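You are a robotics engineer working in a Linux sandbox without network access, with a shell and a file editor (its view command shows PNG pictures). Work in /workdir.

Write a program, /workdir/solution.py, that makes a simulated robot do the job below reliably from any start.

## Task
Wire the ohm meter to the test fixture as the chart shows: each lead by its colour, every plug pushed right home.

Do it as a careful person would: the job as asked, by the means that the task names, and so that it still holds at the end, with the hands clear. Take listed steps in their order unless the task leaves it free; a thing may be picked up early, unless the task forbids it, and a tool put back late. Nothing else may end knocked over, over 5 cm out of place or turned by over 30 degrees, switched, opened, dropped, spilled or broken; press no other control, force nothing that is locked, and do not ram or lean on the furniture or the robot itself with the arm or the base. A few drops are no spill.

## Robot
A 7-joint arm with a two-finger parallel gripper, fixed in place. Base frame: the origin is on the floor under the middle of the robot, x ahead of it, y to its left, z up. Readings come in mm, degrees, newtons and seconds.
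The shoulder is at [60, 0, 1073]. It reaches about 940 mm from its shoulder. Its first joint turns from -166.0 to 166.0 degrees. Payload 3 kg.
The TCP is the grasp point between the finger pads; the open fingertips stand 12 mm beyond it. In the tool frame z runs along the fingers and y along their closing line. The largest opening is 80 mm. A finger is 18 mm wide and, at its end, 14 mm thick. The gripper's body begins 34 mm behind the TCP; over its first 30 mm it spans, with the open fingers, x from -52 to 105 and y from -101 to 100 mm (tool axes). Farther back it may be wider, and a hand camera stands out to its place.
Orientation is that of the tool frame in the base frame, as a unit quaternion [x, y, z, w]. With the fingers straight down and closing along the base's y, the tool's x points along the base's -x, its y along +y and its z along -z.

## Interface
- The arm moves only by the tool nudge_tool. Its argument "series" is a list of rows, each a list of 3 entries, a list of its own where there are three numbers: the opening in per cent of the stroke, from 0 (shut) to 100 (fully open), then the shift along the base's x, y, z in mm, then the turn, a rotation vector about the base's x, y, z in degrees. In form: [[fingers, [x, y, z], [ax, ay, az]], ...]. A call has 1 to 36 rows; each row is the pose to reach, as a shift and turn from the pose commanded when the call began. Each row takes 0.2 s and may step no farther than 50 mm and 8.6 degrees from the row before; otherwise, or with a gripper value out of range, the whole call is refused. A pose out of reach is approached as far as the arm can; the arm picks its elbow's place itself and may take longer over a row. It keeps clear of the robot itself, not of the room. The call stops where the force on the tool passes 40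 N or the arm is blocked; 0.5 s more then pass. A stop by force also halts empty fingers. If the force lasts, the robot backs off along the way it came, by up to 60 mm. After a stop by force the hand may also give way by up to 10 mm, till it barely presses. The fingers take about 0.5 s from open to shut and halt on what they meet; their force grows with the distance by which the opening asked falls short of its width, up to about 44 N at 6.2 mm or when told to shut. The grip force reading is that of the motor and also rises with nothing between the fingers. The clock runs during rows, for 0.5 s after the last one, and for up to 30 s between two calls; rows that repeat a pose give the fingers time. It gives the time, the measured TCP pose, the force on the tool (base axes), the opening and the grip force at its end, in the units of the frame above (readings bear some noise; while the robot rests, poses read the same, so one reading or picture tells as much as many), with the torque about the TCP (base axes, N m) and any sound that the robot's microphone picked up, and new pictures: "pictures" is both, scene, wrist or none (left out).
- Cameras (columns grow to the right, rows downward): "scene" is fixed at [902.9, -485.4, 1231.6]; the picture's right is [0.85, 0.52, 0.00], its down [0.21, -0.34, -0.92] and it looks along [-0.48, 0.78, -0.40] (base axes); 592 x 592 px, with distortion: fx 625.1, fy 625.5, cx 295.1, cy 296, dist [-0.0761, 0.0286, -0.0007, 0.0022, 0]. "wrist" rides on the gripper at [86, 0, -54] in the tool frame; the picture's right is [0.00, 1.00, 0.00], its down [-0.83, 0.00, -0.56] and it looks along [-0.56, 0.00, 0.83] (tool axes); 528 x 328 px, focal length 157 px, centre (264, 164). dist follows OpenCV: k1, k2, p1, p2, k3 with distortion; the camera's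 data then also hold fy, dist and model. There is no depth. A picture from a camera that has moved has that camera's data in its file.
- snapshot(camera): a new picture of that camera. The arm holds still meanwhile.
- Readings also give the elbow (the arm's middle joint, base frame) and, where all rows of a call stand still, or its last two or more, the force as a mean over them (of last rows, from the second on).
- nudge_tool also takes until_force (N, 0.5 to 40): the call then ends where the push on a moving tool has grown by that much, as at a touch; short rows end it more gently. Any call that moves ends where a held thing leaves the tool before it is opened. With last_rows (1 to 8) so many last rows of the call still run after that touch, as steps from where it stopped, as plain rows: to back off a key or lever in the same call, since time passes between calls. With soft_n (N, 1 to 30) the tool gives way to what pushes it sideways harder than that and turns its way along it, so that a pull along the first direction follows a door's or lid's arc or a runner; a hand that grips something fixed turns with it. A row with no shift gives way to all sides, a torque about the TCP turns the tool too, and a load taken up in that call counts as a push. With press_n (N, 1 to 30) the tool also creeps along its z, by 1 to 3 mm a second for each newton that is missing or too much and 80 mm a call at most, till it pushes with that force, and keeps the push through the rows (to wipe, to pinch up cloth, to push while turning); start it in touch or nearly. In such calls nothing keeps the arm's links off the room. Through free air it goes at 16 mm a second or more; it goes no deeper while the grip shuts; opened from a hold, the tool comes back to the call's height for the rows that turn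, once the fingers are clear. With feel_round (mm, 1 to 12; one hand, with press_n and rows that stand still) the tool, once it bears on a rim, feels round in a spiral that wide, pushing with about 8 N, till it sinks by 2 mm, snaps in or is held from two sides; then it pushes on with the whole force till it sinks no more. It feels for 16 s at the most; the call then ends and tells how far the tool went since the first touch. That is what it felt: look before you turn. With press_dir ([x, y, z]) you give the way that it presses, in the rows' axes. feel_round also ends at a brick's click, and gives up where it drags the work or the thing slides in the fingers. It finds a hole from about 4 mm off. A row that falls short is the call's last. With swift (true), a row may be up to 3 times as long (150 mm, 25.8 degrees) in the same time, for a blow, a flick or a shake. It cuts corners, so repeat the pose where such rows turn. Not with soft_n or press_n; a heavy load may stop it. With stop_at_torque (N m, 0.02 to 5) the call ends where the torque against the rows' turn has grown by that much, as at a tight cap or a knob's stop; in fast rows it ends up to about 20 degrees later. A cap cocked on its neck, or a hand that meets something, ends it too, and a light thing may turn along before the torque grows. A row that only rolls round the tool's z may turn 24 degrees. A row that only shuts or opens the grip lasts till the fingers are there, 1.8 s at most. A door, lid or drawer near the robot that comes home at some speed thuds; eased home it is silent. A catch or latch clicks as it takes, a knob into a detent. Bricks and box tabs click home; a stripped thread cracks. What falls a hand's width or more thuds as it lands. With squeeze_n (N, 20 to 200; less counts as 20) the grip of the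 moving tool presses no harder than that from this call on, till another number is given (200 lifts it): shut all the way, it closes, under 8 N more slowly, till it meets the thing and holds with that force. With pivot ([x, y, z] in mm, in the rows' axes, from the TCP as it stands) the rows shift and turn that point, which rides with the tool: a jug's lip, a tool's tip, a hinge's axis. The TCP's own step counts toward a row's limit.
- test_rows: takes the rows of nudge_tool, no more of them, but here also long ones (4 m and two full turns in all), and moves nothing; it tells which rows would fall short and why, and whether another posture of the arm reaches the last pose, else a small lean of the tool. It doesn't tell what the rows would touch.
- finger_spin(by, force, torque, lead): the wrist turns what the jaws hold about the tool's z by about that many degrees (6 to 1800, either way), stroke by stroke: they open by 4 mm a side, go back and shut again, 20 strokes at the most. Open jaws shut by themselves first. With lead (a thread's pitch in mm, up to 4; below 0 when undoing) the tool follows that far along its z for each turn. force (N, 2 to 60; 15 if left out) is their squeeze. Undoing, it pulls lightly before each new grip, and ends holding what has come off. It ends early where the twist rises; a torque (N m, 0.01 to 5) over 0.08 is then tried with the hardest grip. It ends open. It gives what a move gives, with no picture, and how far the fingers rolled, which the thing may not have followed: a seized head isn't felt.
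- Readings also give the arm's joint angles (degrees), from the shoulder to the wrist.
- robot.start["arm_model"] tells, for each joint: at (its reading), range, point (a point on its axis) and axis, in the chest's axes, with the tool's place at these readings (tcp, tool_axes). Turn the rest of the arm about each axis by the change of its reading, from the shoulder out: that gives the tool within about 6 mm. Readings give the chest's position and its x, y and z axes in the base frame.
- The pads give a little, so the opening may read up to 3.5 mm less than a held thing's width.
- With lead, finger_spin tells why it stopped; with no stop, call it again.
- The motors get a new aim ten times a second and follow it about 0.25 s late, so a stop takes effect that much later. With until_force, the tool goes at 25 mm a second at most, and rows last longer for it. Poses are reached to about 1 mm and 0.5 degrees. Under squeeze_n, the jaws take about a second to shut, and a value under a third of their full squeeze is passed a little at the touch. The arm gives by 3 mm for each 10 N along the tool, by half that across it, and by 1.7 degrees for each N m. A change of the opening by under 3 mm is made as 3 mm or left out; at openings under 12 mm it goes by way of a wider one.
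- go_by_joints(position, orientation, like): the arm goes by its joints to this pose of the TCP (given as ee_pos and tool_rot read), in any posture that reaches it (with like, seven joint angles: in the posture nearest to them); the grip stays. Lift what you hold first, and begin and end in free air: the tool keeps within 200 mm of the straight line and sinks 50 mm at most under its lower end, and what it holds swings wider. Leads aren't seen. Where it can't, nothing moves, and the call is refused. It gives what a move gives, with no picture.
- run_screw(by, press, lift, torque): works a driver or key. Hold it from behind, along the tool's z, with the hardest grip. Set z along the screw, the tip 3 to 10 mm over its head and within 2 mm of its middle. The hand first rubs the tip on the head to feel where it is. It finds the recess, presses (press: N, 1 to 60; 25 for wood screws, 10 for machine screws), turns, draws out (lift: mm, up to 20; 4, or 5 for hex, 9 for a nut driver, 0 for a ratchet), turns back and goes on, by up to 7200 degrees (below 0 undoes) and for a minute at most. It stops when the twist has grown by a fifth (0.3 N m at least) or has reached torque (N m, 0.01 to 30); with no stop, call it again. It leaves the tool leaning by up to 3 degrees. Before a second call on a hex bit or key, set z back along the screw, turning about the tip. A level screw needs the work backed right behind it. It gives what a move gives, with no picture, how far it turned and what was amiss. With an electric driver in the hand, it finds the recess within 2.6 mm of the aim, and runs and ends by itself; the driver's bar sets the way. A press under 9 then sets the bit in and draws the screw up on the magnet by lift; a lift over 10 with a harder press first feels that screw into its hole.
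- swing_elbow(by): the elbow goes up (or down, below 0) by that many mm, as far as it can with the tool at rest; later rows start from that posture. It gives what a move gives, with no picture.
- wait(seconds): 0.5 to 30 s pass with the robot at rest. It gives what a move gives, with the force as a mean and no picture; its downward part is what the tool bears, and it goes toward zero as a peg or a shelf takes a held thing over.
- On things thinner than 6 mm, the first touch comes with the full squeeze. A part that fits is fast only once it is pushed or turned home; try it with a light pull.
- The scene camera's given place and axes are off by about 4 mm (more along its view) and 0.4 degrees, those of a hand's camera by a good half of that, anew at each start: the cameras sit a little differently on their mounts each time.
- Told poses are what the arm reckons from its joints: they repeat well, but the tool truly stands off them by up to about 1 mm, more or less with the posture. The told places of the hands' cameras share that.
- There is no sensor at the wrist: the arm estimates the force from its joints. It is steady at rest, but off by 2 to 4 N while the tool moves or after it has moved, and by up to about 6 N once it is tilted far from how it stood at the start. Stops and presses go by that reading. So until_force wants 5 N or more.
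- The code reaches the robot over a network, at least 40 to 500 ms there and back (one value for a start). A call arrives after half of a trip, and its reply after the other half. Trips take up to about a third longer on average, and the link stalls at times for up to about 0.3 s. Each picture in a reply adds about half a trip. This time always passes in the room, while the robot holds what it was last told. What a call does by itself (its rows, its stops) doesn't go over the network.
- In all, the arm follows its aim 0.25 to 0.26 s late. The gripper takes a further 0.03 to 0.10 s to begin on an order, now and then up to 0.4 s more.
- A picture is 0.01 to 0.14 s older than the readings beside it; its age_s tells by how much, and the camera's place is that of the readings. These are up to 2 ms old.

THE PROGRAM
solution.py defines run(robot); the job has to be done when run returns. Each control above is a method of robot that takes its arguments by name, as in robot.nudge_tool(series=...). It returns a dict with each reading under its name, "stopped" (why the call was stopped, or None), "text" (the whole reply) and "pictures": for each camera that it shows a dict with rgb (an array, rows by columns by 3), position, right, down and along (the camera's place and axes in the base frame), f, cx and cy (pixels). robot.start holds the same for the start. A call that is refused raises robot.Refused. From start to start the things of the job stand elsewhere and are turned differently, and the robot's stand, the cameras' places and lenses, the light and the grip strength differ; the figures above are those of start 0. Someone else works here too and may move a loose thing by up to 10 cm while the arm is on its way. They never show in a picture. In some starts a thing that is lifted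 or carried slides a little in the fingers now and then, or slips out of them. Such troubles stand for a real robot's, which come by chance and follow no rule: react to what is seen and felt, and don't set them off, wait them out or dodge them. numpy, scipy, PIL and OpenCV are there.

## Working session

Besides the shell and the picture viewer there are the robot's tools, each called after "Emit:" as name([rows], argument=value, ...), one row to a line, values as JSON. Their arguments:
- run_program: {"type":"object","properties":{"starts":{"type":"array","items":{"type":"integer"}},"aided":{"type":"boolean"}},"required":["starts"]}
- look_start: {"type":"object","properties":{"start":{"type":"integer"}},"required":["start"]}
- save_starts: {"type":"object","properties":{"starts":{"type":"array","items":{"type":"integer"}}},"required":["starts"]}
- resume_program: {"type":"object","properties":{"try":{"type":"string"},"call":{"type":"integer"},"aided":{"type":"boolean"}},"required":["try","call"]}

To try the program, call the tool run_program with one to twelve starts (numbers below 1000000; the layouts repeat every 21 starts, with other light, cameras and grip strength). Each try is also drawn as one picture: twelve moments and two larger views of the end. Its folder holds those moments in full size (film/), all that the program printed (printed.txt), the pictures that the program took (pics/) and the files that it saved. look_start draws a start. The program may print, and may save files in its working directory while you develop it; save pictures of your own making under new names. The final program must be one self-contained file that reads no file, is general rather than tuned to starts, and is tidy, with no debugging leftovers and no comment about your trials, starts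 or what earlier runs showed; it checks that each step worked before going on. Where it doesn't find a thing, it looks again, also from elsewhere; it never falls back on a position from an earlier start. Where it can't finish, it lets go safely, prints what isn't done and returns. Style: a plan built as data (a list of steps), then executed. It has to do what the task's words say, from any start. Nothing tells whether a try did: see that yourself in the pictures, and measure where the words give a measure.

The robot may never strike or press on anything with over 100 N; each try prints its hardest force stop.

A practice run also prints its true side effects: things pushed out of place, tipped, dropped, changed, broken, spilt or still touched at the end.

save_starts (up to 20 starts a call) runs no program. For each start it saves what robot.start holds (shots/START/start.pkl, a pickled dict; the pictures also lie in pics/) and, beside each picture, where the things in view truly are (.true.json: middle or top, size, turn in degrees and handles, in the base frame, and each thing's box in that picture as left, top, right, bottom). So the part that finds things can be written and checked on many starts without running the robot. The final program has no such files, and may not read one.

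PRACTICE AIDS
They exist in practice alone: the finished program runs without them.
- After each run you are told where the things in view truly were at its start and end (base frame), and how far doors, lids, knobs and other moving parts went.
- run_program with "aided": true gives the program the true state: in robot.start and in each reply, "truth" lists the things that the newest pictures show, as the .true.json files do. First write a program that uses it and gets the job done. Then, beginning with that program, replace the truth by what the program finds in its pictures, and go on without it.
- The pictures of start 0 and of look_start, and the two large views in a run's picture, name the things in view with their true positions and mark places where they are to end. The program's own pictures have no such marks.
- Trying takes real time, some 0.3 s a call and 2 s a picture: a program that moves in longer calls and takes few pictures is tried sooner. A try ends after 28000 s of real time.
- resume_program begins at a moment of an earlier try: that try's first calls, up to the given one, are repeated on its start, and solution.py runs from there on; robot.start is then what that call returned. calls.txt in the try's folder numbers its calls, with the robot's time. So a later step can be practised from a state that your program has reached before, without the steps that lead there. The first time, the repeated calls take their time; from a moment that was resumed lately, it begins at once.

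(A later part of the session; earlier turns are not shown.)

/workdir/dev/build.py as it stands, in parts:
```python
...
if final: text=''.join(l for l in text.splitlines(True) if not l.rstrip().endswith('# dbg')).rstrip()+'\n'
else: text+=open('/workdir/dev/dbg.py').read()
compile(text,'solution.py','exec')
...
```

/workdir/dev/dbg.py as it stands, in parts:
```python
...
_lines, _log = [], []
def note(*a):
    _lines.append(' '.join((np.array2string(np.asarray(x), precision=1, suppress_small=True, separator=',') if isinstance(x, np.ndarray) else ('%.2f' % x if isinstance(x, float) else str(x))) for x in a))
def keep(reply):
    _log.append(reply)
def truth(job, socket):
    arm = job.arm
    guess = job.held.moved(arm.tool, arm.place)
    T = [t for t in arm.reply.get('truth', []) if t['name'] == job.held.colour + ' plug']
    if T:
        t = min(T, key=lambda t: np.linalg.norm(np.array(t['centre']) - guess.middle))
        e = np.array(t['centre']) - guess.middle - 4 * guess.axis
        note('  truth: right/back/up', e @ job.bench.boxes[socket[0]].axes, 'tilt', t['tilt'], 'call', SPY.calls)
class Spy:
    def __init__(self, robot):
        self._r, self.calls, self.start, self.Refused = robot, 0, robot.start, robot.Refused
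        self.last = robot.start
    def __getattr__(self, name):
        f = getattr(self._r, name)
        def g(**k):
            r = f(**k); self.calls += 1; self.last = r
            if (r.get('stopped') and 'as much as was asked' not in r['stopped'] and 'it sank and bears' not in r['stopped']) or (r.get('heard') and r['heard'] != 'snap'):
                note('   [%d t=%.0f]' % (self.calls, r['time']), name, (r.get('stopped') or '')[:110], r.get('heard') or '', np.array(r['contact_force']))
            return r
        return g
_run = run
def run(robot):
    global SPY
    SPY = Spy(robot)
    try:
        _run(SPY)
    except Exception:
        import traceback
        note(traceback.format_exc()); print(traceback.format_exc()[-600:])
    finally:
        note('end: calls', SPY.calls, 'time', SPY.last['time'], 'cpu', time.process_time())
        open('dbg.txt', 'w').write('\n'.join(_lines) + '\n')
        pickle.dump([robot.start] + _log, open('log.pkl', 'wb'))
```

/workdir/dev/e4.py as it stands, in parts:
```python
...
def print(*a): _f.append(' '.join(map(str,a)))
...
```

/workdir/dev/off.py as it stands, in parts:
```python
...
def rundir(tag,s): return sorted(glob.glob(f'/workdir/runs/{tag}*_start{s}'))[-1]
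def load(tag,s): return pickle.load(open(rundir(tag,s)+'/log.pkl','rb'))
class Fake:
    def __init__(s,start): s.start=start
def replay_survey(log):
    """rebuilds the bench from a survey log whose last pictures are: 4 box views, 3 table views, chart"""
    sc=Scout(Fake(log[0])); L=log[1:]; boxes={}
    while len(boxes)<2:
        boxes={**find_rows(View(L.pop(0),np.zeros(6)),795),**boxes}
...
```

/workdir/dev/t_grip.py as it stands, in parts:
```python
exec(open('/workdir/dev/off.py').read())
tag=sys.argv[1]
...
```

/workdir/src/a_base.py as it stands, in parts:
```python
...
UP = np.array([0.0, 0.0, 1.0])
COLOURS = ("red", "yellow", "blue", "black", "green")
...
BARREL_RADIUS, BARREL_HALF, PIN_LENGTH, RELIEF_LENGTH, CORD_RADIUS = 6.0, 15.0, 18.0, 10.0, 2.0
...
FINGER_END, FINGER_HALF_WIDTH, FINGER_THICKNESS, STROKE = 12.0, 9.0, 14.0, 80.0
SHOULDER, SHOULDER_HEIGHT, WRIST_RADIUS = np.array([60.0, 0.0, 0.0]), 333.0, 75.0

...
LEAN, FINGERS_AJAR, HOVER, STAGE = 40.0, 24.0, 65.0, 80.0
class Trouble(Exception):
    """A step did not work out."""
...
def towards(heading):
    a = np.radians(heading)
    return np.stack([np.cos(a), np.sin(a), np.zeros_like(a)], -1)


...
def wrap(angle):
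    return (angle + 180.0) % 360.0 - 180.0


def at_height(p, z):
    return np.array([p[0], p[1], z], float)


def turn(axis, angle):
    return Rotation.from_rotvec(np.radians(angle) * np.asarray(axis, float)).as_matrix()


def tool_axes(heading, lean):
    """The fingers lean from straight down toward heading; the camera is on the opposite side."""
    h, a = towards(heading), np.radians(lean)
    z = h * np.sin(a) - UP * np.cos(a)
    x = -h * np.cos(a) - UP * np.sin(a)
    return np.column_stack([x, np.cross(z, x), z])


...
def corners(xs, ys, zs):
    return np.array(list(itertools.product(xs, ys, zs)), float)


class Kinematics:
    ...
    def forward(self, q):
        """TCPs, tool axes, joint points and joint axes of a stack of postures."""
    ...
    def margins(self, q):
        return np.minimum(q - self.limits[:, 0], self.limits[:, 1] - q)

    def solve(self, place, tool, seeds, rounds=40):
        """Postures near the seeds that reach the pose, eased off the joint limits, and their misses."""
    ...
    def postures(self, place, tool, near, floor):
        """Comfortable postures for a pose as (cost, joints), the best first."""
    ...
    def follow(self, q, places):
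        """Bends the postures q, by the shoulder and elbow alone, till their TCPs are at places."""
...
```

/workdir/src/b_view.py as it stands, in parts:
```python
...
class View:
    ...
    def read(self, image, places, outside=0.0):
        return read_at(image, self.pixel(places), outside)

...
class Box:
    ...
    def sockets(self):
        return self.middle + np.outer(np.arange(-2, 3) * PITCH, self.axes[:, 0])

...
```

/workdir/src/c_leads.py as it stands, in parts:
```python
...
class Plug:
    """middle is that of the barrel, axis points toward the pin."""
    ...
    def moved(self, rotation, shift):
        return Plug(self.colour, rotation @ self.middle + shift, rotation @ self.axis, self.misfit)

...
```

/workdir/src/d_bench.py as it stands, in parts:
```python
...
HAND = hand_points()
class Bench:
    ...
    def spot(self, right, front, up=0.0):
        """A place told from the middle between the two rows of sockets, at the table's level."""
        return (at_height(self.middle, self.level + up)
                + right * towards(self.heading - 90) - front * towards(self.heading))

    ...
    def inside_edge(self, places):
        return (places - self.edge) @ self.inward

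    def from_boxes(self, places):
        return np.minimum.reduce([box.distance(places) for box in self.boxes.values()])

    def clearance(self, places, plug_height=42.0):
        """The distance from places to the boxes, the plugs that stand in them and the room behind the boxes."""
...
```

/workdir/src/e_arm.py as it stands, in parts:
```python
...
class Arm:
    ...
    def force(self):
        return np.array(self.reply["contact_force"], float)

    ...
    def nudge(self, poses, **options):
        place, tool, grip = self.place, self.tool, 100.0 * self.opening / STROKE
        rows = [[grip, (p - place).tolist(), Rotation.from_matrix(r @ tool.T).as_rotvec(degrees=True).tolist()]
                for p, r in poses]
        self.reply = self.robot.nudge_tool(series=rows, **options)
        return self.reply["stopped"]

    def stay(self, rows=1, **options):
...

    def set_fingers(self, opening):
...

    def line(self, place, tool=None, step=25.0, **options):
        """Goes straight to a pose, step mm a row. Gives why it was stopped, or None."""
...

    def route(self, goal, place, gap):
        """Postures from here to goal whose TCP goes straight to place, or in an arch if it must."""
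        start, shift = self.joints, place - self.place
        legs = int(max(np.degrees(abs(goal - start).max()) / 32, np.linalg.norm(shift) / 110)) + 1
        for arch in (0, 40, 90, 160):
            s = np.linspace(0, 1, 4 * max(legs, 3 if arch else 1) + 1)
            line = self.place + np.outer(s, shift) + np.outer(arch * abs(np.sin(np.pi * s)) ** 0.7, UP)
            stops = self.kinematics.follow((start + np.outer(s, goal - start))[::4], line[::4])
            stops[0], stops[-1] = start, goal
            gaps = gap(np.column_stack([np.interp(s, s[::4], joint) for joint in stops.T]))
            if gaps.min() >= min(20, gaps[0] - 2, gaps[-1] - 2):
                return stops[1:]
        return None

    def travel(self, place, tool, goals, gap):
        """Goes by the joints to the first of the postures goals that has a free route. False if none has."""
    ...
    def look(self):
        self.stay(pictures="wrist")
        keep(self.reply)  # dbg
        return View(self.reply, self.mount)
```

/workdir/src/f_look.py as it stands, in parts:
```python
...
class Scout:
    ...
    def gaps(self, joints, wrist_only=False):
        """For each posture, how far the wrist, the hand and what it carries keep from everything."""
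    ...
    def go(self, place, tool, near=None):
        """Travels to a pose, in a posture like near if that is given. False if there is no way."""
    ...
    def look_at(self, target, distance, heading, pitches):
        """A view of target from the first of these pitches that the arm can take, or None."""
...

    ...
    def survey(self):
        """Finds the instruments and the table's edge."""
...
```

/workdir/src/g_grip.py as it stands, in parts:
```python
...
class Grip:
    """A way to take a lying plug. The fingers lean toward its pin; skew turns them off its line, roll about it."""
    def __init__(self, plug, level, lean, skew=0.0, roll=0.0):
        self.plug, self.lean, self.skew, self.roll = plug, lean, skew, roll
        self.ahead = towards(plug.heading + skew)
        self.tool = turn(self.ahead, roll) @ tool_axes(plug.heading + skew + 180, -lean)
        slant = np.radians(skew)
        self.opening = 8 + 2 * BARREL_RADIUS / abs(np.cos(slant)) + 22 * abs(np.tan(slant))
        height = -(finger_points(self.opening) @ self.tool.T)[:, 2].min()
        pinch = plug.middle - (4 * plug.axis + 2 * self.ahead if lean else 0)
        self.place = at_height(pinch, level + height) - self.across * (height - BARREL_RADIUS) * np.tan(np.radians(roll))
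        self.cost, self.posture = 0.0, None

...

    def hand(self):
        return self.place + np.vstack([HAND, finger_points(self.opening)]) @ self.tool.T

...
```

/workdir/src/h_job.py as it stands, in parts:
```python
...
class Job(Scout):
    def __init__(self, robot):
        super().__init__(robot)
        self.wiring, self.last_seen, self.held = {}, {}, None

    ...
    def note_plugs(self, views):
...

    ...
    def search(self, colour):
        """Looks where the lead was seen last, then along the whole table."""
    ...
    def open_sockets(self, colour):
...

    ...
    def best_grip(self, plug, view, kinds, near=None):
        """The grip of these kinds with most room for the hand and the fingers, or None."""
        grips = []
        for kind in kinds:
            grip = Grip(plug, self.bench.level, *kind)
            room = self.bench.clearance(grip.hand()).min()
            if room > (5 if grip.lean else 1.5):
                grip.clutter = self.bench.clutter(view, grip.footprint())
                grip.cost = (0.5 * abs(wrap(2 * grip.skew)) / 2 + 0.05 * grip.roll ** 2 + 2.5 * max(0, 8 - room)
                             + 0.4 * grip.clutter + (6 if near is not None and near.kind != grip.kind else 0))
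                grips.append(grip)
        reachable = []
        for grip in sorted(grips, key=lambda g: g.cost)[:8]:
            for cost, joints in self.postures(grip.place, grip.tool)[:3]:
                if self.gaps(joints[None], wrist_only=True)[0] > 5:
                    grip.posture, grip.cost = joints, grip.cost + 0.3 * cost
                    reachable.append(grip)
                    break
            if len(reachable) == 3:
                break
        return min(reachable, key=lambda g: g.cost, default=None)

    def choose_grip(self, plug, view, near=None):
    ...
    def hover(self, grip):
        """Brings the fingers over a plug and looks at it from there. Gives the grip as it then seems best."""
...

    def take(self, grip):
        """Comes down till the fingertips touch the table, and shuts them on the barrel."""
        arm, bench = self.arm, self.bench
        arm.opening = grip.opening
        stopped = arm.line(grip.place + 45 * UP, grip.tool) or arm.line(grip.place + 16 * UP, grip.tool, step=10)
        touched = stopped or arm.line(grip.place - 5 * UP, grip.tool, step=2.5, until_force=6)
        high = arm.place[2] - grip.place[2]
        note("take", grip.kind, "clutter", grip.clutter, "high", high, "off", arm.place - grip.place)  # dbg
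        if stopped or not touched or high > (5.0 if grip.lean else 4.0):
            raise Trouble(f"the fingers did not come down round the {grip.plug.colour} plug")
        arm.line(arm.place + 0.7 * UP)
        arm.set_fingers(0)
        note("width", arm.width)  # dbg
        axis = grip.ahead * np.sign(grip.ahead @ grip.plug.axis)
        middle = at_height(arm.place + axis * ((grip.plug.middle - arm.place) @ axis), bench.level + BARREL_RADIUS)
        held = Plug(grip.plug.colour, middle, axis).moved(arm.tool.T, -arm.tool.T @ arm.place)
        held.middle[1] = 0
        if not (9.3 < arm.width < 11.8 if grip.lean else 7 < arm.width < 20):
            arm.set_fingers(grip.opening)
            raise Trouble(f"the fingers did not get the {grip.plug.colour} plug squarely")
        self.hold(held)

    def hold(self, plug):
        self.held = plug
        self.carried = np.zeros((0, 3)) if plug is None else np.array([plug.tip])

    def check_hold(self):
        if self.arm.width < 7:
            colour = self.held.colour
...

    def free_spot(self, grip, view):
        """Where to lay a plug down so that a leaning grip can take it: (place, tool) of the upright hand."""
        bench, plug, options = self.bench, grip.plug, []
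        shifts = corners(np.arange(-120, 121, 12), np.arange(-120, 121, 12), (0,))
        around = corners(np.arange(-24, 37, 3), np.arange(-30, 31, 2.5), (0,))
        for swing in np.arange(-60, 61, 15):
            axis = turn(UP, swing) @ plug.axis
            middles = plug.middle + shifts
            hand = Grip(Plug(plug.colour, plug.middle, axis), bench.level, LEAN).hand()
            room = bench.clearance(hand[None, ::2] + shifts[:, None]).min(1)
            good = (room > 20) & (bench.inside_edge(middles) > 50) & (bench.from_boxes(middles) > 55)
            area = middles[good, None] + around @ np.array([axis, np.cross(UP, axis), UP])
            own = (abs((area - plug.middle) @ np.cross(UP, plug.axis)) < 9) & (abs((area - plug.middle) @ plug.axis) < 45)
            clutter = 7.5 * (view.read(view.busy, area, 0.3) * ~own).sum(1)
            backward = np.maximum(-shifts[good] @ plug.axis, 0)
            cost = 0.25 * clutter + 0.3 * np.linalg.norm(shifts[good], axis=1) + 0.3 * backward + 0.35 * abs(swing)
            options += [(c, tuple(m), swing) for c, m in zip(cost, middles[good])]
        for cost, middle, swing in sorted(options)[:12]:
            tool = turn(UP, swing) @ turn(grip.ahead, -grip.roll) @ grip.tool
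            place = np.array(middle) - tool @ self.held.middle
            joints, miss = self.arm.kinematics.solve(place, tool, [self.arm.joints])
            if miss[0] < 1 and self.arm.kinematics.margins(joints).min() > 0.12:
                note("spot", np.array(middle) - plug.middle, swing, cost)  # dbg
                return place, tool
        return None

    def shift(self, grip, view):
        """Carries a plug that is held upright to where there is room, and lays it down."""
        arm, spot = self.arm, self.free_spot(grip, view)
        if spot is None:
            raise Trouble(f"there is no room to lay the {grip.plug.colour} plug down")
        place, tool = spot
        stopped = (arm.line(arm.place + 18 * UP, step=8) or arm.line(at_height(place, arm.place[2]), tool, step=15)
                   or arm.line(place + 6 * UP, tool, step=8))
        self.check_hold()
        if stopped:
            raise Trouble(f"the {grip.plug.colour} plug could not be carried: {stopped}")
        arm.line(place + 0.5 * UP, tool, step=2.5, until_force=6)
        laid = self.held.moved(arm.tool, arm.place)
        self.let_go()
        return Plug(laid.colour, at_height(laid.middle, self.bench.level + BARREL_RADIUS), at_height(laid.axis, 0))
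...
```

View /workdir/view/a.png

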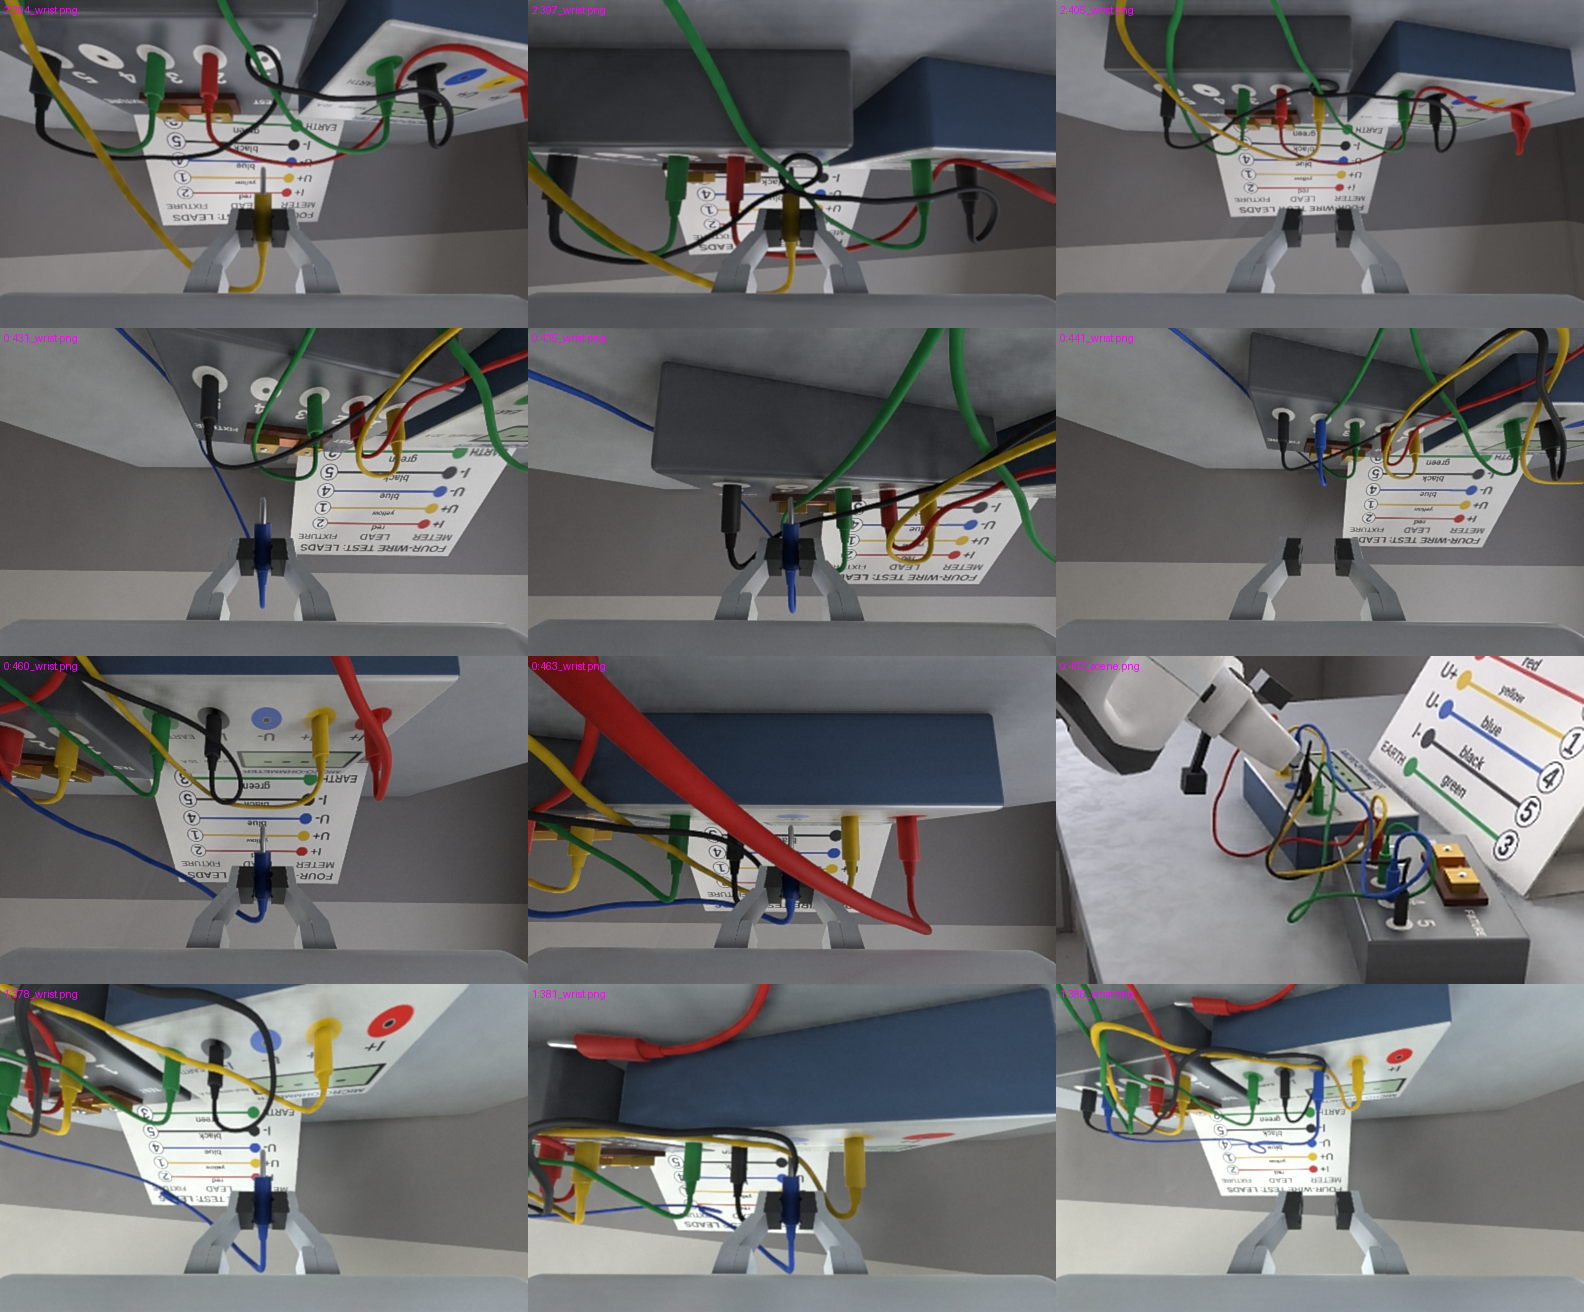

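```bash
cd /workdir && python3 - <<'EOF'
p='/workdir/dev/dbg.py'; t=open(p).read()
t=t.replace("""def keep(reply):
    _log.append(reply)
""","")
t=t.replace("""r = f(**k); self.calls += 1; self.last = r
""","""r = f(**k); self.calls += 1; self.last = r
            if r.get('pictures'):
                _log.append({**r, 'call': self.calls, 'pictures': {c: {a: b for a, b in p.items() if a != 'rgb'} for c, p in r['pictures'].items()}})
                _lines.append('#%d' % len(_log))
""")
t=t.replace("open('dbg.txt', 'w').write('\\n'.join(_lines) + '\\n')","import re; open('dbg.txt', 'w').write(re.sub(r'\\n(#\\d+)', r' \\1', '\\n'.join(_lines)) + '\\n')")
t=t.replace("print(traceback.format_exc()[-600:])","print(traceback.format_exc()[-200:])")
open(p,'w').write(t)
p='/workdir/dev/off.py'; t=open(p).read()
t=t.replace("def load(tag,s): return pickle.load(open(rundir(tag,s)+'/log.pkl','rb'))","""def load(tag,s):
    d=rundir(tag,s); log=pickle.load(open(d+'/log.pkl','rb'))
    for cam in ('wrist','scene'):
        rs=[r for r in log[1:] if cam in r['pictures'] and 'rgb' not in r['pictures'][cam]]
        fs=sorted(glob.glob(f'{d}/pics/*_{cam}.png'),key=lambda f:int(f.split('/')[-1].split('_')[0]))
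        for r,f in zip(rs,fs[len(fs)-len(rs):]): r['pictures'][cam]['rgb']=cv2.imread(f)[...,::-1].copy()
    return log""")
open(p,'w').write(t)
open('/workdir/dev/pics.py','w').write('''"""pics.py run:start:n,n[:w|s|z] ... -> view/a.png"""
exec(open('/workdir/dev/off.py').read())
tiles=[]
for a in sys.argv[1:]:
    p=a.split(':'); log=load(p[0],p[1])
    for c in p[2].split(','):
        for k in (p[3] if len(p)>3 else 'w'):
            r=log[int(c)]; j=r['pictures']['scene' if k=='s' else 'wrist']; im=j['rgb']
            if k=='s':
                P=np.array([470,450,800])-j['position']; z=P@j['along']
                x,y=j['cx']+j['f']*(P@j['right'])/z,j['cy']+j['f']*(P@j['down'])/z
                im=cv2.warpAffine(im,np.array([[1.6,0,264-1.6*x],[0,1.6,164-1.6*y]]),(528,328),flags=cv2.INTER_CUBIC)
            if k=='z': im=cv2.resize(im[100:224,164:364],(528,328),interpolation=cv2.INTER_CUBIC)
            im=np.ascontiguousarray(im); cv2.putText(im,f"{p[1]}:{c}",(4,14),0,0.5,(255,0,255)); tiles.append(im)
cols=min(3,len(tiles)) if len(tiles)!=4 else 2
while len(tiles)%cols: tiles.append(tiles[0]*0)
cv2.imwrite('/workdir/view/a.png',np.vstack([np.hstack(tiles[i:i+cols]) for i in range(0,len(tiles),cols)])[...,::-1])
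''')
p='/workdir/src/e_arm.py'; t=open(p).read()
t=t.replace("        keep(self.reply)  # dbg\n","")
t=t.replace('''    def route(self''','''    def relax(self):
        """Takes back the aim by as much as the arm has given way."""
        self.nudge([(self.place + GIVE * self.force * s, self.tool) for s in (0.5, 1.0)])

    def route(self''')
open(p,'w').write(t)
p='/workdir/src/a_base.py'; t=open(p).read()
t=t.replace("SHOULDER, SHOULDER_HEIGHT,","GIVE = 0.25  # mm for each newton on the tool\nSHOULDER, SHOULDER_HEIGHT,")
open(p,'w').write(t)

p='/workdir/src/g_grip.py'; t=open(p).read()
t=t.replace('''    def hand(self):''','''    def hold(self, place, tool, level):
        """Where the plug is in the tool's axes once the fingers, at this pose, have shut and lined it up."""
        axis = self.ahead * np.sign(self.ahead @ self.plug.axis)
        middle = at_height(place + axis * ((self.plug.middle - place) @ axis), level + BARREL_RADIUS)
        return Plug(self.plug.colour, (middle - place) @ tool * [1, 0, 1], axis @ tool)

    def hand(self):''')
t+='''# Where the pin comes down (right, back) to stir cords off a socket, try after try.
STIRS = [(0, -5), (0, -18), (0, 18), (7, -8), (-7, 8)]


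'''
open(p,'w').write(t)

p='/workdir/src/h_job.py'; t=open(p).read()
t=t.replace("self.wiring, self.last_seen, self.held = {}, {}, None","self.wiring, self.last_seen = {}, {}\n        self.held, self.taken_at = None, None")
t=t.replace("""+ 0.4 * grip.clutter + (6 if""","""+ 0.4 * grip.clutter + 12 * (abs(grip.skew) > 90) + (6 if""")
a=t.index("    def take("); b=t.index("    def hold(")
t=t[:a]+'''    def take(self, grip):
        """Comes down till the fingertips touch the table, and shuts them on the barrel."""
        arm = self.arm
        arm.opening = grip.opening
        if arm.line(grip.place + 45 * UP, grip.tool) or arm.line(grip.place + 16 * UP, grip.tool, step=10):
            raise Trouble(f"the way down to the {grip.plug.colour} plug is blocked")
        self.pinch(grip)

    def pinch(self, grip):
        arm = self.arm
        touched = arm.line(grip.place - 5 * UP, grip.tool, step=2.5, until_force=6)
        high = arm.place[2] - grip.place[2]
        if not touched or high > (5.0 if grip.lean else 4.0):
            note("take", grip.kind, "clutter", grip.clutter, "high", high)  # dbg
            raise Trouble(f"the fingers did not come down round the {grip.plug.colour} plug")
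        arm.line(arm.place + 0.7 * UP)
        arm.set_fingers(0)
        note("take", grip.kind, "clutter", grip.clutter, "high", high, "width", arm.width)  # dbg
        if not (self.held_squarely() if grip.lean else 7 < arm.width < 20):
            arm.set_fingers(grip.opening)
            raise Trouble(f"the fingers did not get the {grip.plug.colour} plug squarely")
        self.hold(grip.hold(arm.place, arm.tool, self.bench.level))
        self.taken_at = arm.place, arm.tool, arm.joints

    def held_squarely(self):
        return 9.3 < self.arm.width < 11.8

'''+t[b:]
a=t.index("    def free_spot(")
t=t[:a]+'''    def free_spot(self, grip, view):
        """Where to lay a plug that is held upright so that a leaning grip can take it."""
        arm, bench, plug, options = self.arm, self.bench, grip.plug, []
        shifts = corners(np.arange(-132, 133, 12), np.arange(-132, 133, 12), (0,))
        around = corners(np.arange(-24, 37, 3), np.arange(-30, 31, 2.5), (0,))
        middles = plug.middle + shifts
        trailing = np.degrees(np.arctan2(shifts @ np.cross(UP, plug.axis), 150 + shifts @ plug.axis))
        for swing in np.arange(-75, 76, 15):
            axis = turn(UP, swing) @ plug.axis
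            hand = Grip(Plug(plug.colour, plug.middle, axis), bench.level, LEAN).hand()
            room = bench.clearance(hand[None, ::2] + shifts[:, None]).min(1)
            good = (room > 15) & (bench.inside_edge(middles) > 45) & (bench.from_boxes(middles) > 55)
            area = middles[good, None] + around @ np.array([axis, np.cross(UP, axis), UP])
            own = (abs((area - plug.middle) @ np.cross(UP, plug.axis)) < 9) & (abs((area - plug.middle) @ plug.axis) < 45)
            cost = (2 * (view.read(view.busy, area, 0.3) * ~own).sum(1) + 0.25 * np.linalg.norm(shifts[good], axis=1)
                    + 0.4 * np.maximum(-shifts[good] @ plug.axis, 0) + 0.4 * abs(swing - trailing[good]))
            options += [(c, tuple(m), swing) for c, m in zip(cost, middles[good])]
        for cost, middle, swing in sorted(options)[:20]:
            tool = turn(UP, swing) @ turn(grip.ahead, -grip.roll) @ grip.tool
            place = np.array(middle) - tool @ self.held.middle
            if self.within_reach(place, tool):
                note("spot", np.array(middle) - plug.middle, swing, cost)  # dbg
                return place, tool
        raise Trouble(f"there is no room to lay the {plug.colour} plug down")

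    def within_reach(self, place, tool):
        """Whether the arm gets to a pose without a change of posture."""
        joints, miss = self.arm.kinematics.solve(place, tool, [self.arm.joints])
        return miss[0] < 1 and self.arm.kinematics.margins(joints).min() > 0.12 and self.gaps(joints, True)[0] > 5

    def shift(self, grip, view):
        """Carries a plug that is held upright to where there is room. Gives the leaning grip for it there."""
        arm, (place, tool) = self.arm, self.free_spot(grip, view)
        stopped = (arm.line(arm.place + 18 * UP, step=8) or arm.line(at_height(place, arm.place[2]), tool, step=15)
                   or arm.line(place + 6 * UP, tool, step=8))
        self.check_hold()
        if stopped:
            raise Trouble(f"the {grip.plug.colour} plug could not be carried: {stopped}")
        arm.line(place + 0.5 * UP, tool, step=2.5, until_force=6)
        laid = self.held.moved(arm.tool, arm.place)
        laid = Plug(laid.colour, at_height(laid.middle, self.bench.level + BARREL_RADIUS), at_height(laid.axis, 0))
        return Grip(laid, self.bench.level, LEAN)

    def lean_over(self, grip):
        """Tips the hand into a leaning grip with the plug loose between the fingers, so that it can't roll off."""
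        arm = self.arm
        if not (self.held_squarely() and self.held.axis[0] > 0 and self.within_reach(grip.place, grip.tool)):
            return False
        arm.set_fingers(17)
        self.hold(None)
        if arm.line(grip.place + 2.5 * UP, grip.tool):
            raise Trouble(f"the hand has no room to lean over the {grip.plug.colour} plug")
        self.pinch(grip)
        return True

    def let_go(self):
        self.arm.set_fingers(FINGERS_AJAR)
        self.hold(None)
        self.arm.line(self.arm.place + HOVER * UP, step=15)

    def pick_up(self, colour):
        """Ends with a plug of this colour in a leaning grip, a little over the table."""
        bench, found = self.bench, self.search(colour)
        grips = list(filter(None, (self.choose_grip(plug, view) for plug, view in found)))
        note("found", [(uv(self, p), round(p.misfit, 2)) for p, _ in found], [(g.kind, round(g.cost)) for g in grips])  # dbg
        if not grips:
            raise Trouble(f"there is no room to take a {colour} plug")
        grip = min(grips, key=lambda g: 0.5 * g.cost + min(bench.from_boxes(g.plug.middle) - 30,
                                                           bench.inside_edge(g.plug.middle), 70))
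        self.last_seen[colour] = [plug for plug, _ in found if plug is not grip.plug] or [grip.plug]
        for _ in range(3):
            grip, view = self.hover(grip)
            self.take(grip)
            if grip.lean or self.lean_over(grip := self.shift(grip, view)):
                self.arm.line(self.arm.place + HOVER * UP, step=15, pictures="wrist")
                return self.check_hold()
            self.let_go()
        raise Trouble(f"the {colour} plug does not stay where it can be taken")

    # ---- setting it in

    def pose_over(self, socket, swing, height):
        """The tool pose that holds the plug upright with its tip at height over a socket."""
        lean = np.degrees(np.arctan2(self.held.axis[0], self.held.axis[2]))
        tool = tool_axes(self.bench.boxes[socket[0]].heading + 90 + swing, lean)
        return self.bench.socket(socket) + height * UP - tool @ self.held.tip, tool

    def winding(self, goal, place, anchor):
        """How far the hand would swing across the cord, which runs to anchor, on its way to a posture."""
        s = np.linspace(0, 1, 30)[:, None]
        places = self.arm.place + s * (place - self.arm.place)
        tools = self.arm.kinematics.forward(self.arm.joints + s * (goal - self.arm.joints))[1]
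        side, cord = np.cross(tools[:, :, 1], UP), anchor - places
        angle = np.arctan2(side[:, 1], side[:, 0]) - np.arctan2(cord[:, 1], cord[:, 0])
        angle = np.degrees(np.unwrap(np.concatenate([[0], angle])))
        return max(0.0, abs(angle).max() - 160)

    def lay_cord(self, first, second, joints):
        """Lifts the cord that runs to the socket first over the row, and lowers it behind the sockets."""
        kinematics, back = self.arm.kinematics, towards(self.bench.heading)
        start, end = self.bench.socket(first), self.bench.socket(second)
        for share, behind, height in ((0.25, -50, 400), (0.15, 70, 390), (0.55, 70, 260), (1.0, 60, 160)):
            goal = kinematics.follow(joints[None], (start + share * (end - start) + behind * back + height * UP)[None])
            places, tools = kinematics.forward(goal)[:2]
            ok = self.arm.travel(places[0], tools[0], goal, self.gaps)
            note("lay", ok, self.arm.force)  # dbg
            self.check_hold()

    def carry_to(self, socket, anchor, first):
        options = []
        for swing in (0, 12, -12):
            seat, tool = self.pose_over(socket, swing, -PIN_LENGTH)
            room = self.bench.clearance(seat + HAND @ tool.T).min()
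            for cost, joints in self.postures(seat, tool)[:3] if room > 3 else ():
                wound = self.winding(joints, seat, anchor)
                options.append((cost + 0.6 * abs(swing) + 0.3 * wound, swing, wound, joints))
        for cost, swing, wound, joints in sorted(options, key=lambda option: option[0]):
            note("carry", socket, swing, "cost", cost, "wound", wound)  # dbg
            if first:
                self.lay_cord(first, socket, joints)
            if self.go(*self.pose_over(socket, swing, STAGE), near=joints):
                self.check_hold()
                return swing
        raise Trouble(f"there is no way to the {socket[0]}'s socket")

    def stir(self, socket, swing, start):
        """Pushes cords off a socket with the pin, just over the top. Gives the height at which the pin touched."""
        arm, axes = self.arm, self.bench.boxes[socket[0]].axes
        place, tool = self.pose_over(socket, swing, 0)
        arm.line(at_height(arm.place, place[2] + 45), step=10)
        arm.line(place + axes @ [*start, 45], tool)
        arm.line(place + axes @ [*start, 9], tool, step=10, until_force=8)
        arm.line(place + axes @ [*start, -8], tool, step=2, until_force=6)
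        touch = float(np.clip(arm.place[2] - place[2], -5, 3))
        arm.line(at_height(arm.place, place[2] + touch + 1.5))
        back = 1 if start[1] < 0 else -1
        path = [start, (0, 0), (0, 12 * back), (0, 25 * back), (7, 18 * back), (8, 0), (6, -12 * back), (0, -14 * back),
                (-6, -12 * back), (-8, 0), (-7, 18 * back), (0, 25 * back), (0, 12 * back), (0, 0)]
        stopped = arm.nudge([(place + axes @ [*p, touch + 1.5], tool) for p in path], until_force=8)
        note("stir", start, "touch", touch, bool(stopped))  # dbg
        arm.line(place + (touch + 2) * UP, tool, step=8)

    def enter(self, socket, swing):
        """Brings the pin into the socket's mouth."""
        arm, (place, tool) = self.arm, self.pose_over(socket, swing, 0)
        if arm.place[2] > place[2] + 7:
            if arm.line(place + 30 * UP, tool, step=15) or arm.line(place + 7 * UP, tool, step=8):
                return False
            arm.line(place + 6 * UP, tool, pictures="wrist")
            truth(self, socket)  # dbg
        self.check_hold()
        arm.line(place - 10 * UP, tool, step=1.5, until_force=7)
        first = place[2] - arm.place[2]  # dbg
        if place[2] - arm.place[2] < 6:
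            arm.stay(3, press_n=12, press_dir=[0, 0, -1], feel_round=6)
        note("enter", first, (arm.place - place) @ self.bench.boxes[socket[0]].axes, (arm.reply["stopped"] or "")[17:50])  # dbg
        self.check_hold()
        return place[2] - arm.place[2] > 6

    def push(self, socket, swing):
        """Pushes till the plug snaps home or the push is plainly enough. Gives whether it snapped."""
        arm, seat = self.arm, self.pose_over(socket, swing, -PIN_LENGTH)[0]
        snapped = "snap" in (arm.reply.get("heard") or "")
        stopped = arm.line(at_height(arm.place, seat[2] - 11), step=1.2, until_force=24)
        snapped |= "snap" in (arm.reply.get("heard") or "")
        note("push", arm.place[2] - seat[2], arm.force[2], bool(stopped), "SNAP" if snapped else "no snap")  # dbg
        arm.relax()
        return snapped

    def regrip(self, socket, swing):
        """Takes a plug that stands in its socket anew, so that it is straight and far enough out of the fingers."""
        arm = self.arm
        grip = Grip(Plug(self.held.colour, BARREL_RADIUS * UP, towards(0.0)), 0.0, LEAN)
        self.hold(grip.hold(grip.place + UP, grip.tool, 0.0))
        place, tool = self.pose_over(socket, swing, -13)
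        arm.set_fingers(18)
        arm.line(place + tool[:, 1] * ((arm.place - place) @ tool[:, 1]), tool, step=3)
        arm.set_fingers(0)
        note("regrip", arm.width)  # dbg
        self.check_hold()

    def set_in(self, socket, swing):
        arm = self.arm
        view = arm.look()
        for start in [None] + STIRS:
            if start:
                self.stir(socket, swing, start)
            if not self.enter(socket, swing):
                arm.relax()
                continue
            if not self.push(socket, swing):
                self.regrip(socket, swing)
                if not self.push(socket, swing):
                    self.regrip(socket, swing)
                    continue
            arm.set_fingers(21)
            self.bench.seated[socket] = self.held.colour
            self.hold(None)
            arm.line(arm.place - 60 * arm.tool[:, 2], step=12)
            arm.line(arm.place + 70 * UP, step=15, pictures="both")
            return
        raise Trouble(f"the {self.held.colour} plug did not go home in the {socket[0]}")

    def connect(self, colour):
        """Puts one more plug of a lead into one of its sockets."""
        self.pick_up(colour)
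        free = self.open_sockets(colour)
        if len(free) == 2:
            other = self.last_seen[colour][0]
            anchor, first = other.middle - 120 * other.axis, None
            socket = min(free, key=lambda s: np.linalg.norm(self.bench.socket(s) - other.middle))
        else:
            socket, first = free[0], next(s for s in self.wiring[colour] if s not in free)
            anchor = self.bench.socket(first)
        self.set_in(socket, self.carry_to(socket, anchor, first))

    def recover(self):
        """Backs off; a plug in the hand goes back to where it was taken."""
        arm = self.arm
        arm.line(arm.place + 25 * UP, step=8)
        if self.held is not None:
            place, tool, joints = self.taken_at
            arm.line(arm.place + HOVER * UP, step=15)
            self.go(place + HOVER * UP, tool, near=joints)
            arm.line(place + 16 * UP, tool, step=15)
            arm.line(place + UP, tool, step=2.5, until_force=6)
        self.let_go()

    def wire(self, colour):
        for _ in range(5):
            if not self.open_sockets(colour):
                return
            try:
                note("==", colour, SPY.calls)  # dbg
                self.connect(colour)
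            except Trouble as trouble:
                note("TROUBLE", trouble)  # dbg
                self.recover()


def run(robot):
    job = Job(robot)
    job.wiring = {c: [("meter", i), ("fixture", j)] for i, (c, j) in enumerate(zip(COLOURS, (1, 0, 3, 4, 2)))}
    job.note_plugs(job.survey())
    order = sorted(COLOURS, key=lambda c: min([job.bench.from_boxes(p.middle) for p in job.last_seen[c]] + [500]) + 200 * (c == "blue"))
    for colour in order:
        job.wire(colour)
    print(job.bench.seated.__len__(), "seated")
    job.look_at(job.bench.spot(0, 20, 50), 280, job.bench.heading, (35, 45))
'''
open(p,'w').write(t)
p='/workdir/src/g_grip.py'; t=open(p).read()
t=t.replace("self.cost, self.posture = 0.0, None","self.cost, self.clutter, self.posture = 0.0, 0.0, None")
open(p,'w').write(t)
p='/workdir/dev/dbg.py'; t=open(p).read()
t=t.replace("class Spy:","""def uv(job, p):
    b = job.bench
    return 'u%.0f d%.0f e%.0f h%.0f' % ((p.middle - b.middle) @ towards(b.heading - 90), b.from_boxes(p.middle), b.inside_edge(p.middle), wrap(p.heading - b.heading))
class Spy:""",1)
open(p,'w').write(t)
EOF
sed -i '/note("close look"/s/.*/            note("close", uv(self, plug), plug.misfit, "moved", np.linalg.norm(plug.middle - grip.plug.middle))  # dbg/' src/h_job.py
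python3 dev/build.py
```

```text
1307 lines
```

Emit:
run_program(starts=[0,1,3,4], aided=true)

```text
start 0: the program ran to its end; ended at 804 s after 550 calls; force stops 0; side effects: none; picture: runs/010_start0/film.png
truly, at the start (base frame, mm): red lead middle [237.0, 451.0, 742.0]; red plug middle [384.0, 425.0, 746.0], turned -96.0 degrees; red plug middle [372.0, 387.0, 746.0], turned -102.0 degrees; yellow lead middle [526.0, 103.0, 742.0]; yellow plug middle [408.0, 195.0, 746.0], turned -150.0 degrees; yellow plug middle [437.0, 223.0, 746.0], turned -146.0 degrees; blue lead middle [719.0, 187.0, 742.0]; blue plug middle [686.0, 40.0, 746.0], turned 176.0 degrees; blue plug middle [648.0, 54.0, 746.0], turned -144.0 degrees; black lead middle [214.0, 353.0, 738.0]; black plug middle [359.0, 319.0, 746.0], turned 70.0 degrees; black plug middle [346.0, 282.0, 746.0], turned 70.0 degrees; green lead middle [578.0, 228.0, 742.0]; green plug middle [443.0, 292.0, 746.0], turned -139.0 degrees; green plug middle [465.0, 326.0, 746.0], turned 79.0 degrees; test fixture middle [627.0, 360.0, 777.0], turned -57.0 degrees
truly, at the end (base frame, mm): red lead middle [498.0, 442.0, 810.0]; red plug middle [388.0, 581.0, 801.0], turned 77.0 degrees; red plug middle [573.0, 374.0, 806.0], turned -4.0 degrees; yellow lead middle [498.0, 529.0, 846.0]; yellow plug middle [552.0, 407.0, 806.0], turned 29.0 degrees; yellow plug middle [383.0, 546.0, 806.0], turned -74.0 degrees; blue lead middle [470.0, 412.0, 813.0]; blue plug middle [617.0, 306.0, 806.0], turned 39.0 degrees; blue plug middle [411.0, 518.0, 806.0], turned -88.0 degrees; black lead middle [581.0, 420.0, 832.0]; black plug middle [638.0, 273.0, 806.0], turned 37.0 degrees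; black plug middle [440.0, 489.0, 806.0], turned -3.0 degrees; green lead middle [573.0, 464.0, 807.0]; green plug middle [595.0, 340.0, 806.0], turned 42.0 degrees; green plug middle [463.0, 469.0, 801.0], turned 8.0 degrees; ohm meter middle [438.0, 544.0, 767.0], turned -45.0 degrees
8 seated

start 1: the program ran to its end; ended at 578 s after 409 calls; force stops 0; side effects: none; picture: runs/010_start1/film.png
truly, at the start (base frame, mm): red lead middle [266.0, 556.0, 742.0]; red plug middle [380.0, 459.0, 746.0], turned -126.0 degrees; red plug middle [351.0, 432.0, 746.0], turned -133.0 degrees; yellow lead middle [516.0, 146.0, 744.0]; yellow plug middle [399.0, 243.0, 746.0], turned -118.0 degrees; yellow plug middle [428.0, 264.0, 746.0], turned -139.0 degrees; blue lead middle [755.0, 218.0, 742.0]; blue plug middle [682.0, 87.0, 746.0], turned 151.0 degrees; blue plug middle [650.0, 111.0, 746.0], turned 164.0 degrees; black lead middle [64.0, 527.0, 742.0]; black plug middle [199.0, 464.0, 746.0], turned 50.0 degrees; black plug middle [178.0, 430.0, 746.0], turned -8.0 degrees; green lead middle [462.0, 219.0, 743.0]; green plug middle [375.0, 345.0, 746.0], turned 26.0 degrees; green plug middle [416.0, 357.0, 746.0], turned 37.0 degrees; test fixture middle [555.0, 398.0, 777.0], turned -46.0 degrees
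truly, at the end (base frame, mm): red lead middle [440.0, 548.0, 843.0]; red plug middle [319.0, 610.0, 806.0], turned -92.0 degrees; red plug middle [500.0, 400.0, 806.0], turned 67.0 degrees; yellow lead middle [467.0, 550.0, 825.0]; yellow plug middle [472.0, 428.0, 806.0], turned 52.0 degrees; yellow plug middle [348.0, 581.0, 806.0], turned -58.0 degrees; blue lead middle [482.0, 488.0, 837.0]; blue plug middle [376.0, 553.0, 806.0], turned 154.0 degrees; blue plug middle [555.0, 342.0, 809.0], turned 53.0 degrees; black lead middle [520.0, 389.0, 834.0]; black plug middle [584.0, 314.0, 807.0], turned 159.0 degrees; black plug middle [404.0, 525.0, 806.0], turned 27.0 degrees; green lead middle [447.0, 378.0, 804.0]; green plug middle [433.0, 496.0, 806.0], turned 131.0 degrees; green plug middle [528.0, 371.0, 806.0], turned 42.0 degrees; test fixture middle [555.0, 398.0, 777.0], turned -46.0 degrees
10 seated

start 3: the program ran to its end; ended at 941 s after 580 calls; force stops 0; side effects: none; picture: runs/010_start3/film.png
truly, at the start (base frame, mm): red lead middle [265.0, 606.0, 742.0]; red plug middle [388.0, 520.0, 746.0], turned -121.0 degrees; red plug middle [361.0, 491.0, 746.0], turned -127.0 degrees; yellow lead middle [400.0, 222.0, 730.0]; yellow plug middle [326.0, 351.0, 746.0], turned 18.0 degrees; yellow plug middle [364.0, 364.0, 746.0], turned 18.0 degrees; blue lead middle [712.0, 303.0, 742.0]; blue plug middle [704.0, 153.0, 746.0], turned 177.0 degrees; blue plug middle [664.0, 161.0, 746.0], turned -170.0 degrees; black lead middle [179.0, 545.0, 742.0]; black plug middle [304.0, 463.0, 746.0], turned 25.0 degrees; black plug middle [278.0, 433.0, 746.0], turned -118.0 degrees; green lead middle [520.0, 318.0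, 742.0]; green plug middle [399.0, 407.0, 746.0], turned -158.0 degrees; green plug middle [427.0, 436.0, 746.0], turned 58.0 degrees
truly, at the end (base frame, mm): red lead middle [437.0, 634.0, 829.0]; red plug middle [531.0, 488.0, 806.0], turned 31.0 degrees; red plug middle [319.0, 680.0, 806.0], turned 11.0 degrees; yellow lead middle [390.0, 581.0, 836.0]; yellow plug middle [506.0, 519.0, 806.0], turned 96.0 degrees; yellow plug middle [348.0, 651.0, 806.0], turned -75.0 degrees; blue lead middle [512.0, 567.0, 840.0]; blue plug middle [376.0, 623.0, 806.0], turned 160.0 degrees; blue plug middle [581.0, 425.0, 806.0], turned 43.0 degrees; black lead middle [546.0, 535.0, 826.0]; black plug middle [605.0, 393.0, 806.0], turned 8.0 degrees; black plug middle [404.0, 595.0, 806.0], turned 41.0 degrees; green lead middle [520.0, 316.0, 742.0]; green plug middle [401.0, 407.0, 746.0], turned -153.0 degrees; green plug middle [413.0, 418.0, 746.0], turned 73.0 degrees; ohm meter middle [403.0, 650.0, 767.0], turned -45.0 degrees
8 seated

start 4: the program ran to its end; ended at 1021 s after 650 calls; force stops 1, the hardest at 40 N; side effects: none; picture: runs/010_start4/film.png
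truly, at the start (base frame, mm): red lead middle [142.0, 564.0, 742.0]; red plug middle [287.0, 533.0, 746.0], turned -74.0 degrees; red plug middle [276.0, 495.0, 746.0], turned -113.0 degrees; yellow lead middle [465.0, 176.0, 742.0]; yellow plug middle [347.0, 268.0, 746.0], turned -147.0 degrees; yellow plug middle [376.0, 296.0, 746.0], turned -144.0 degrees; blue lead middle [713.0, 244.0, 742.0]; blue plug middle [715.0, 94.0, 746.0], turned -171.0 degrees; blue plug middle [675.0, 99.0, 746.0], turned -169.0 degrees; black lead middle [106.0, 524.0, 744.0]; black plug middle [235.0, 454.0, 746.0], turned 60.0 degrees; black plug middle [216.0, 420.0, 746.0], turned 51.0 degrees; green lead middle [605.0, 238.0, 742.0]; green plug middle [492.0, 315.0, 746.0], turned -124.0 degrees; green plug middle [506.0, 352.0, 746.0], turned 76.0 degrees; test fixture middle [595.0, 419.0, 777.0], turned -42.0 degrees
truly, at the end (base frame, mm): red lead middle [469.0, 540.0, 834.0]; red plug middle [320.0, 610.0, 806.0], turned 35.0 degrees; red plug middle [540.0, 418.0, 806.0], turned 38.0 degrees; yellow lead middle [492.0, 560.0, 819.0]; yellow plug middle [510.0, 445.0, 806.0], turned 69.0 degrees; yellow plug middle [357.0, 580.0, 801.0], turned -38.0 degrees; blue lead middle [533.0, 509.0, 834.0]; blue plug middle [385.0, 551.0, 802.0], turned 154.0 degrees; blue plug middle [599.0, 364.0, 806.0], turned 50.0 degrees; black lead middle [558.0, 460.0, 836.0]; black plug middle [628.0, 337.0, 806.0], turned 160.0 degrees; black plug middle [404.0, 525.0, 806.0], turned 33.0 degrees; green lead middle [647.0, 382.0, 814.0]; green plug middle [569.0, 391.0, 807.0], turned 58.0 degrees; green plug middle [516.0, 368.0, 763.0], turned 80.0 degrees; ohm meter middle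 [403.0, 580.0, 767.0], turned -45.0 degrees
7 seated
```

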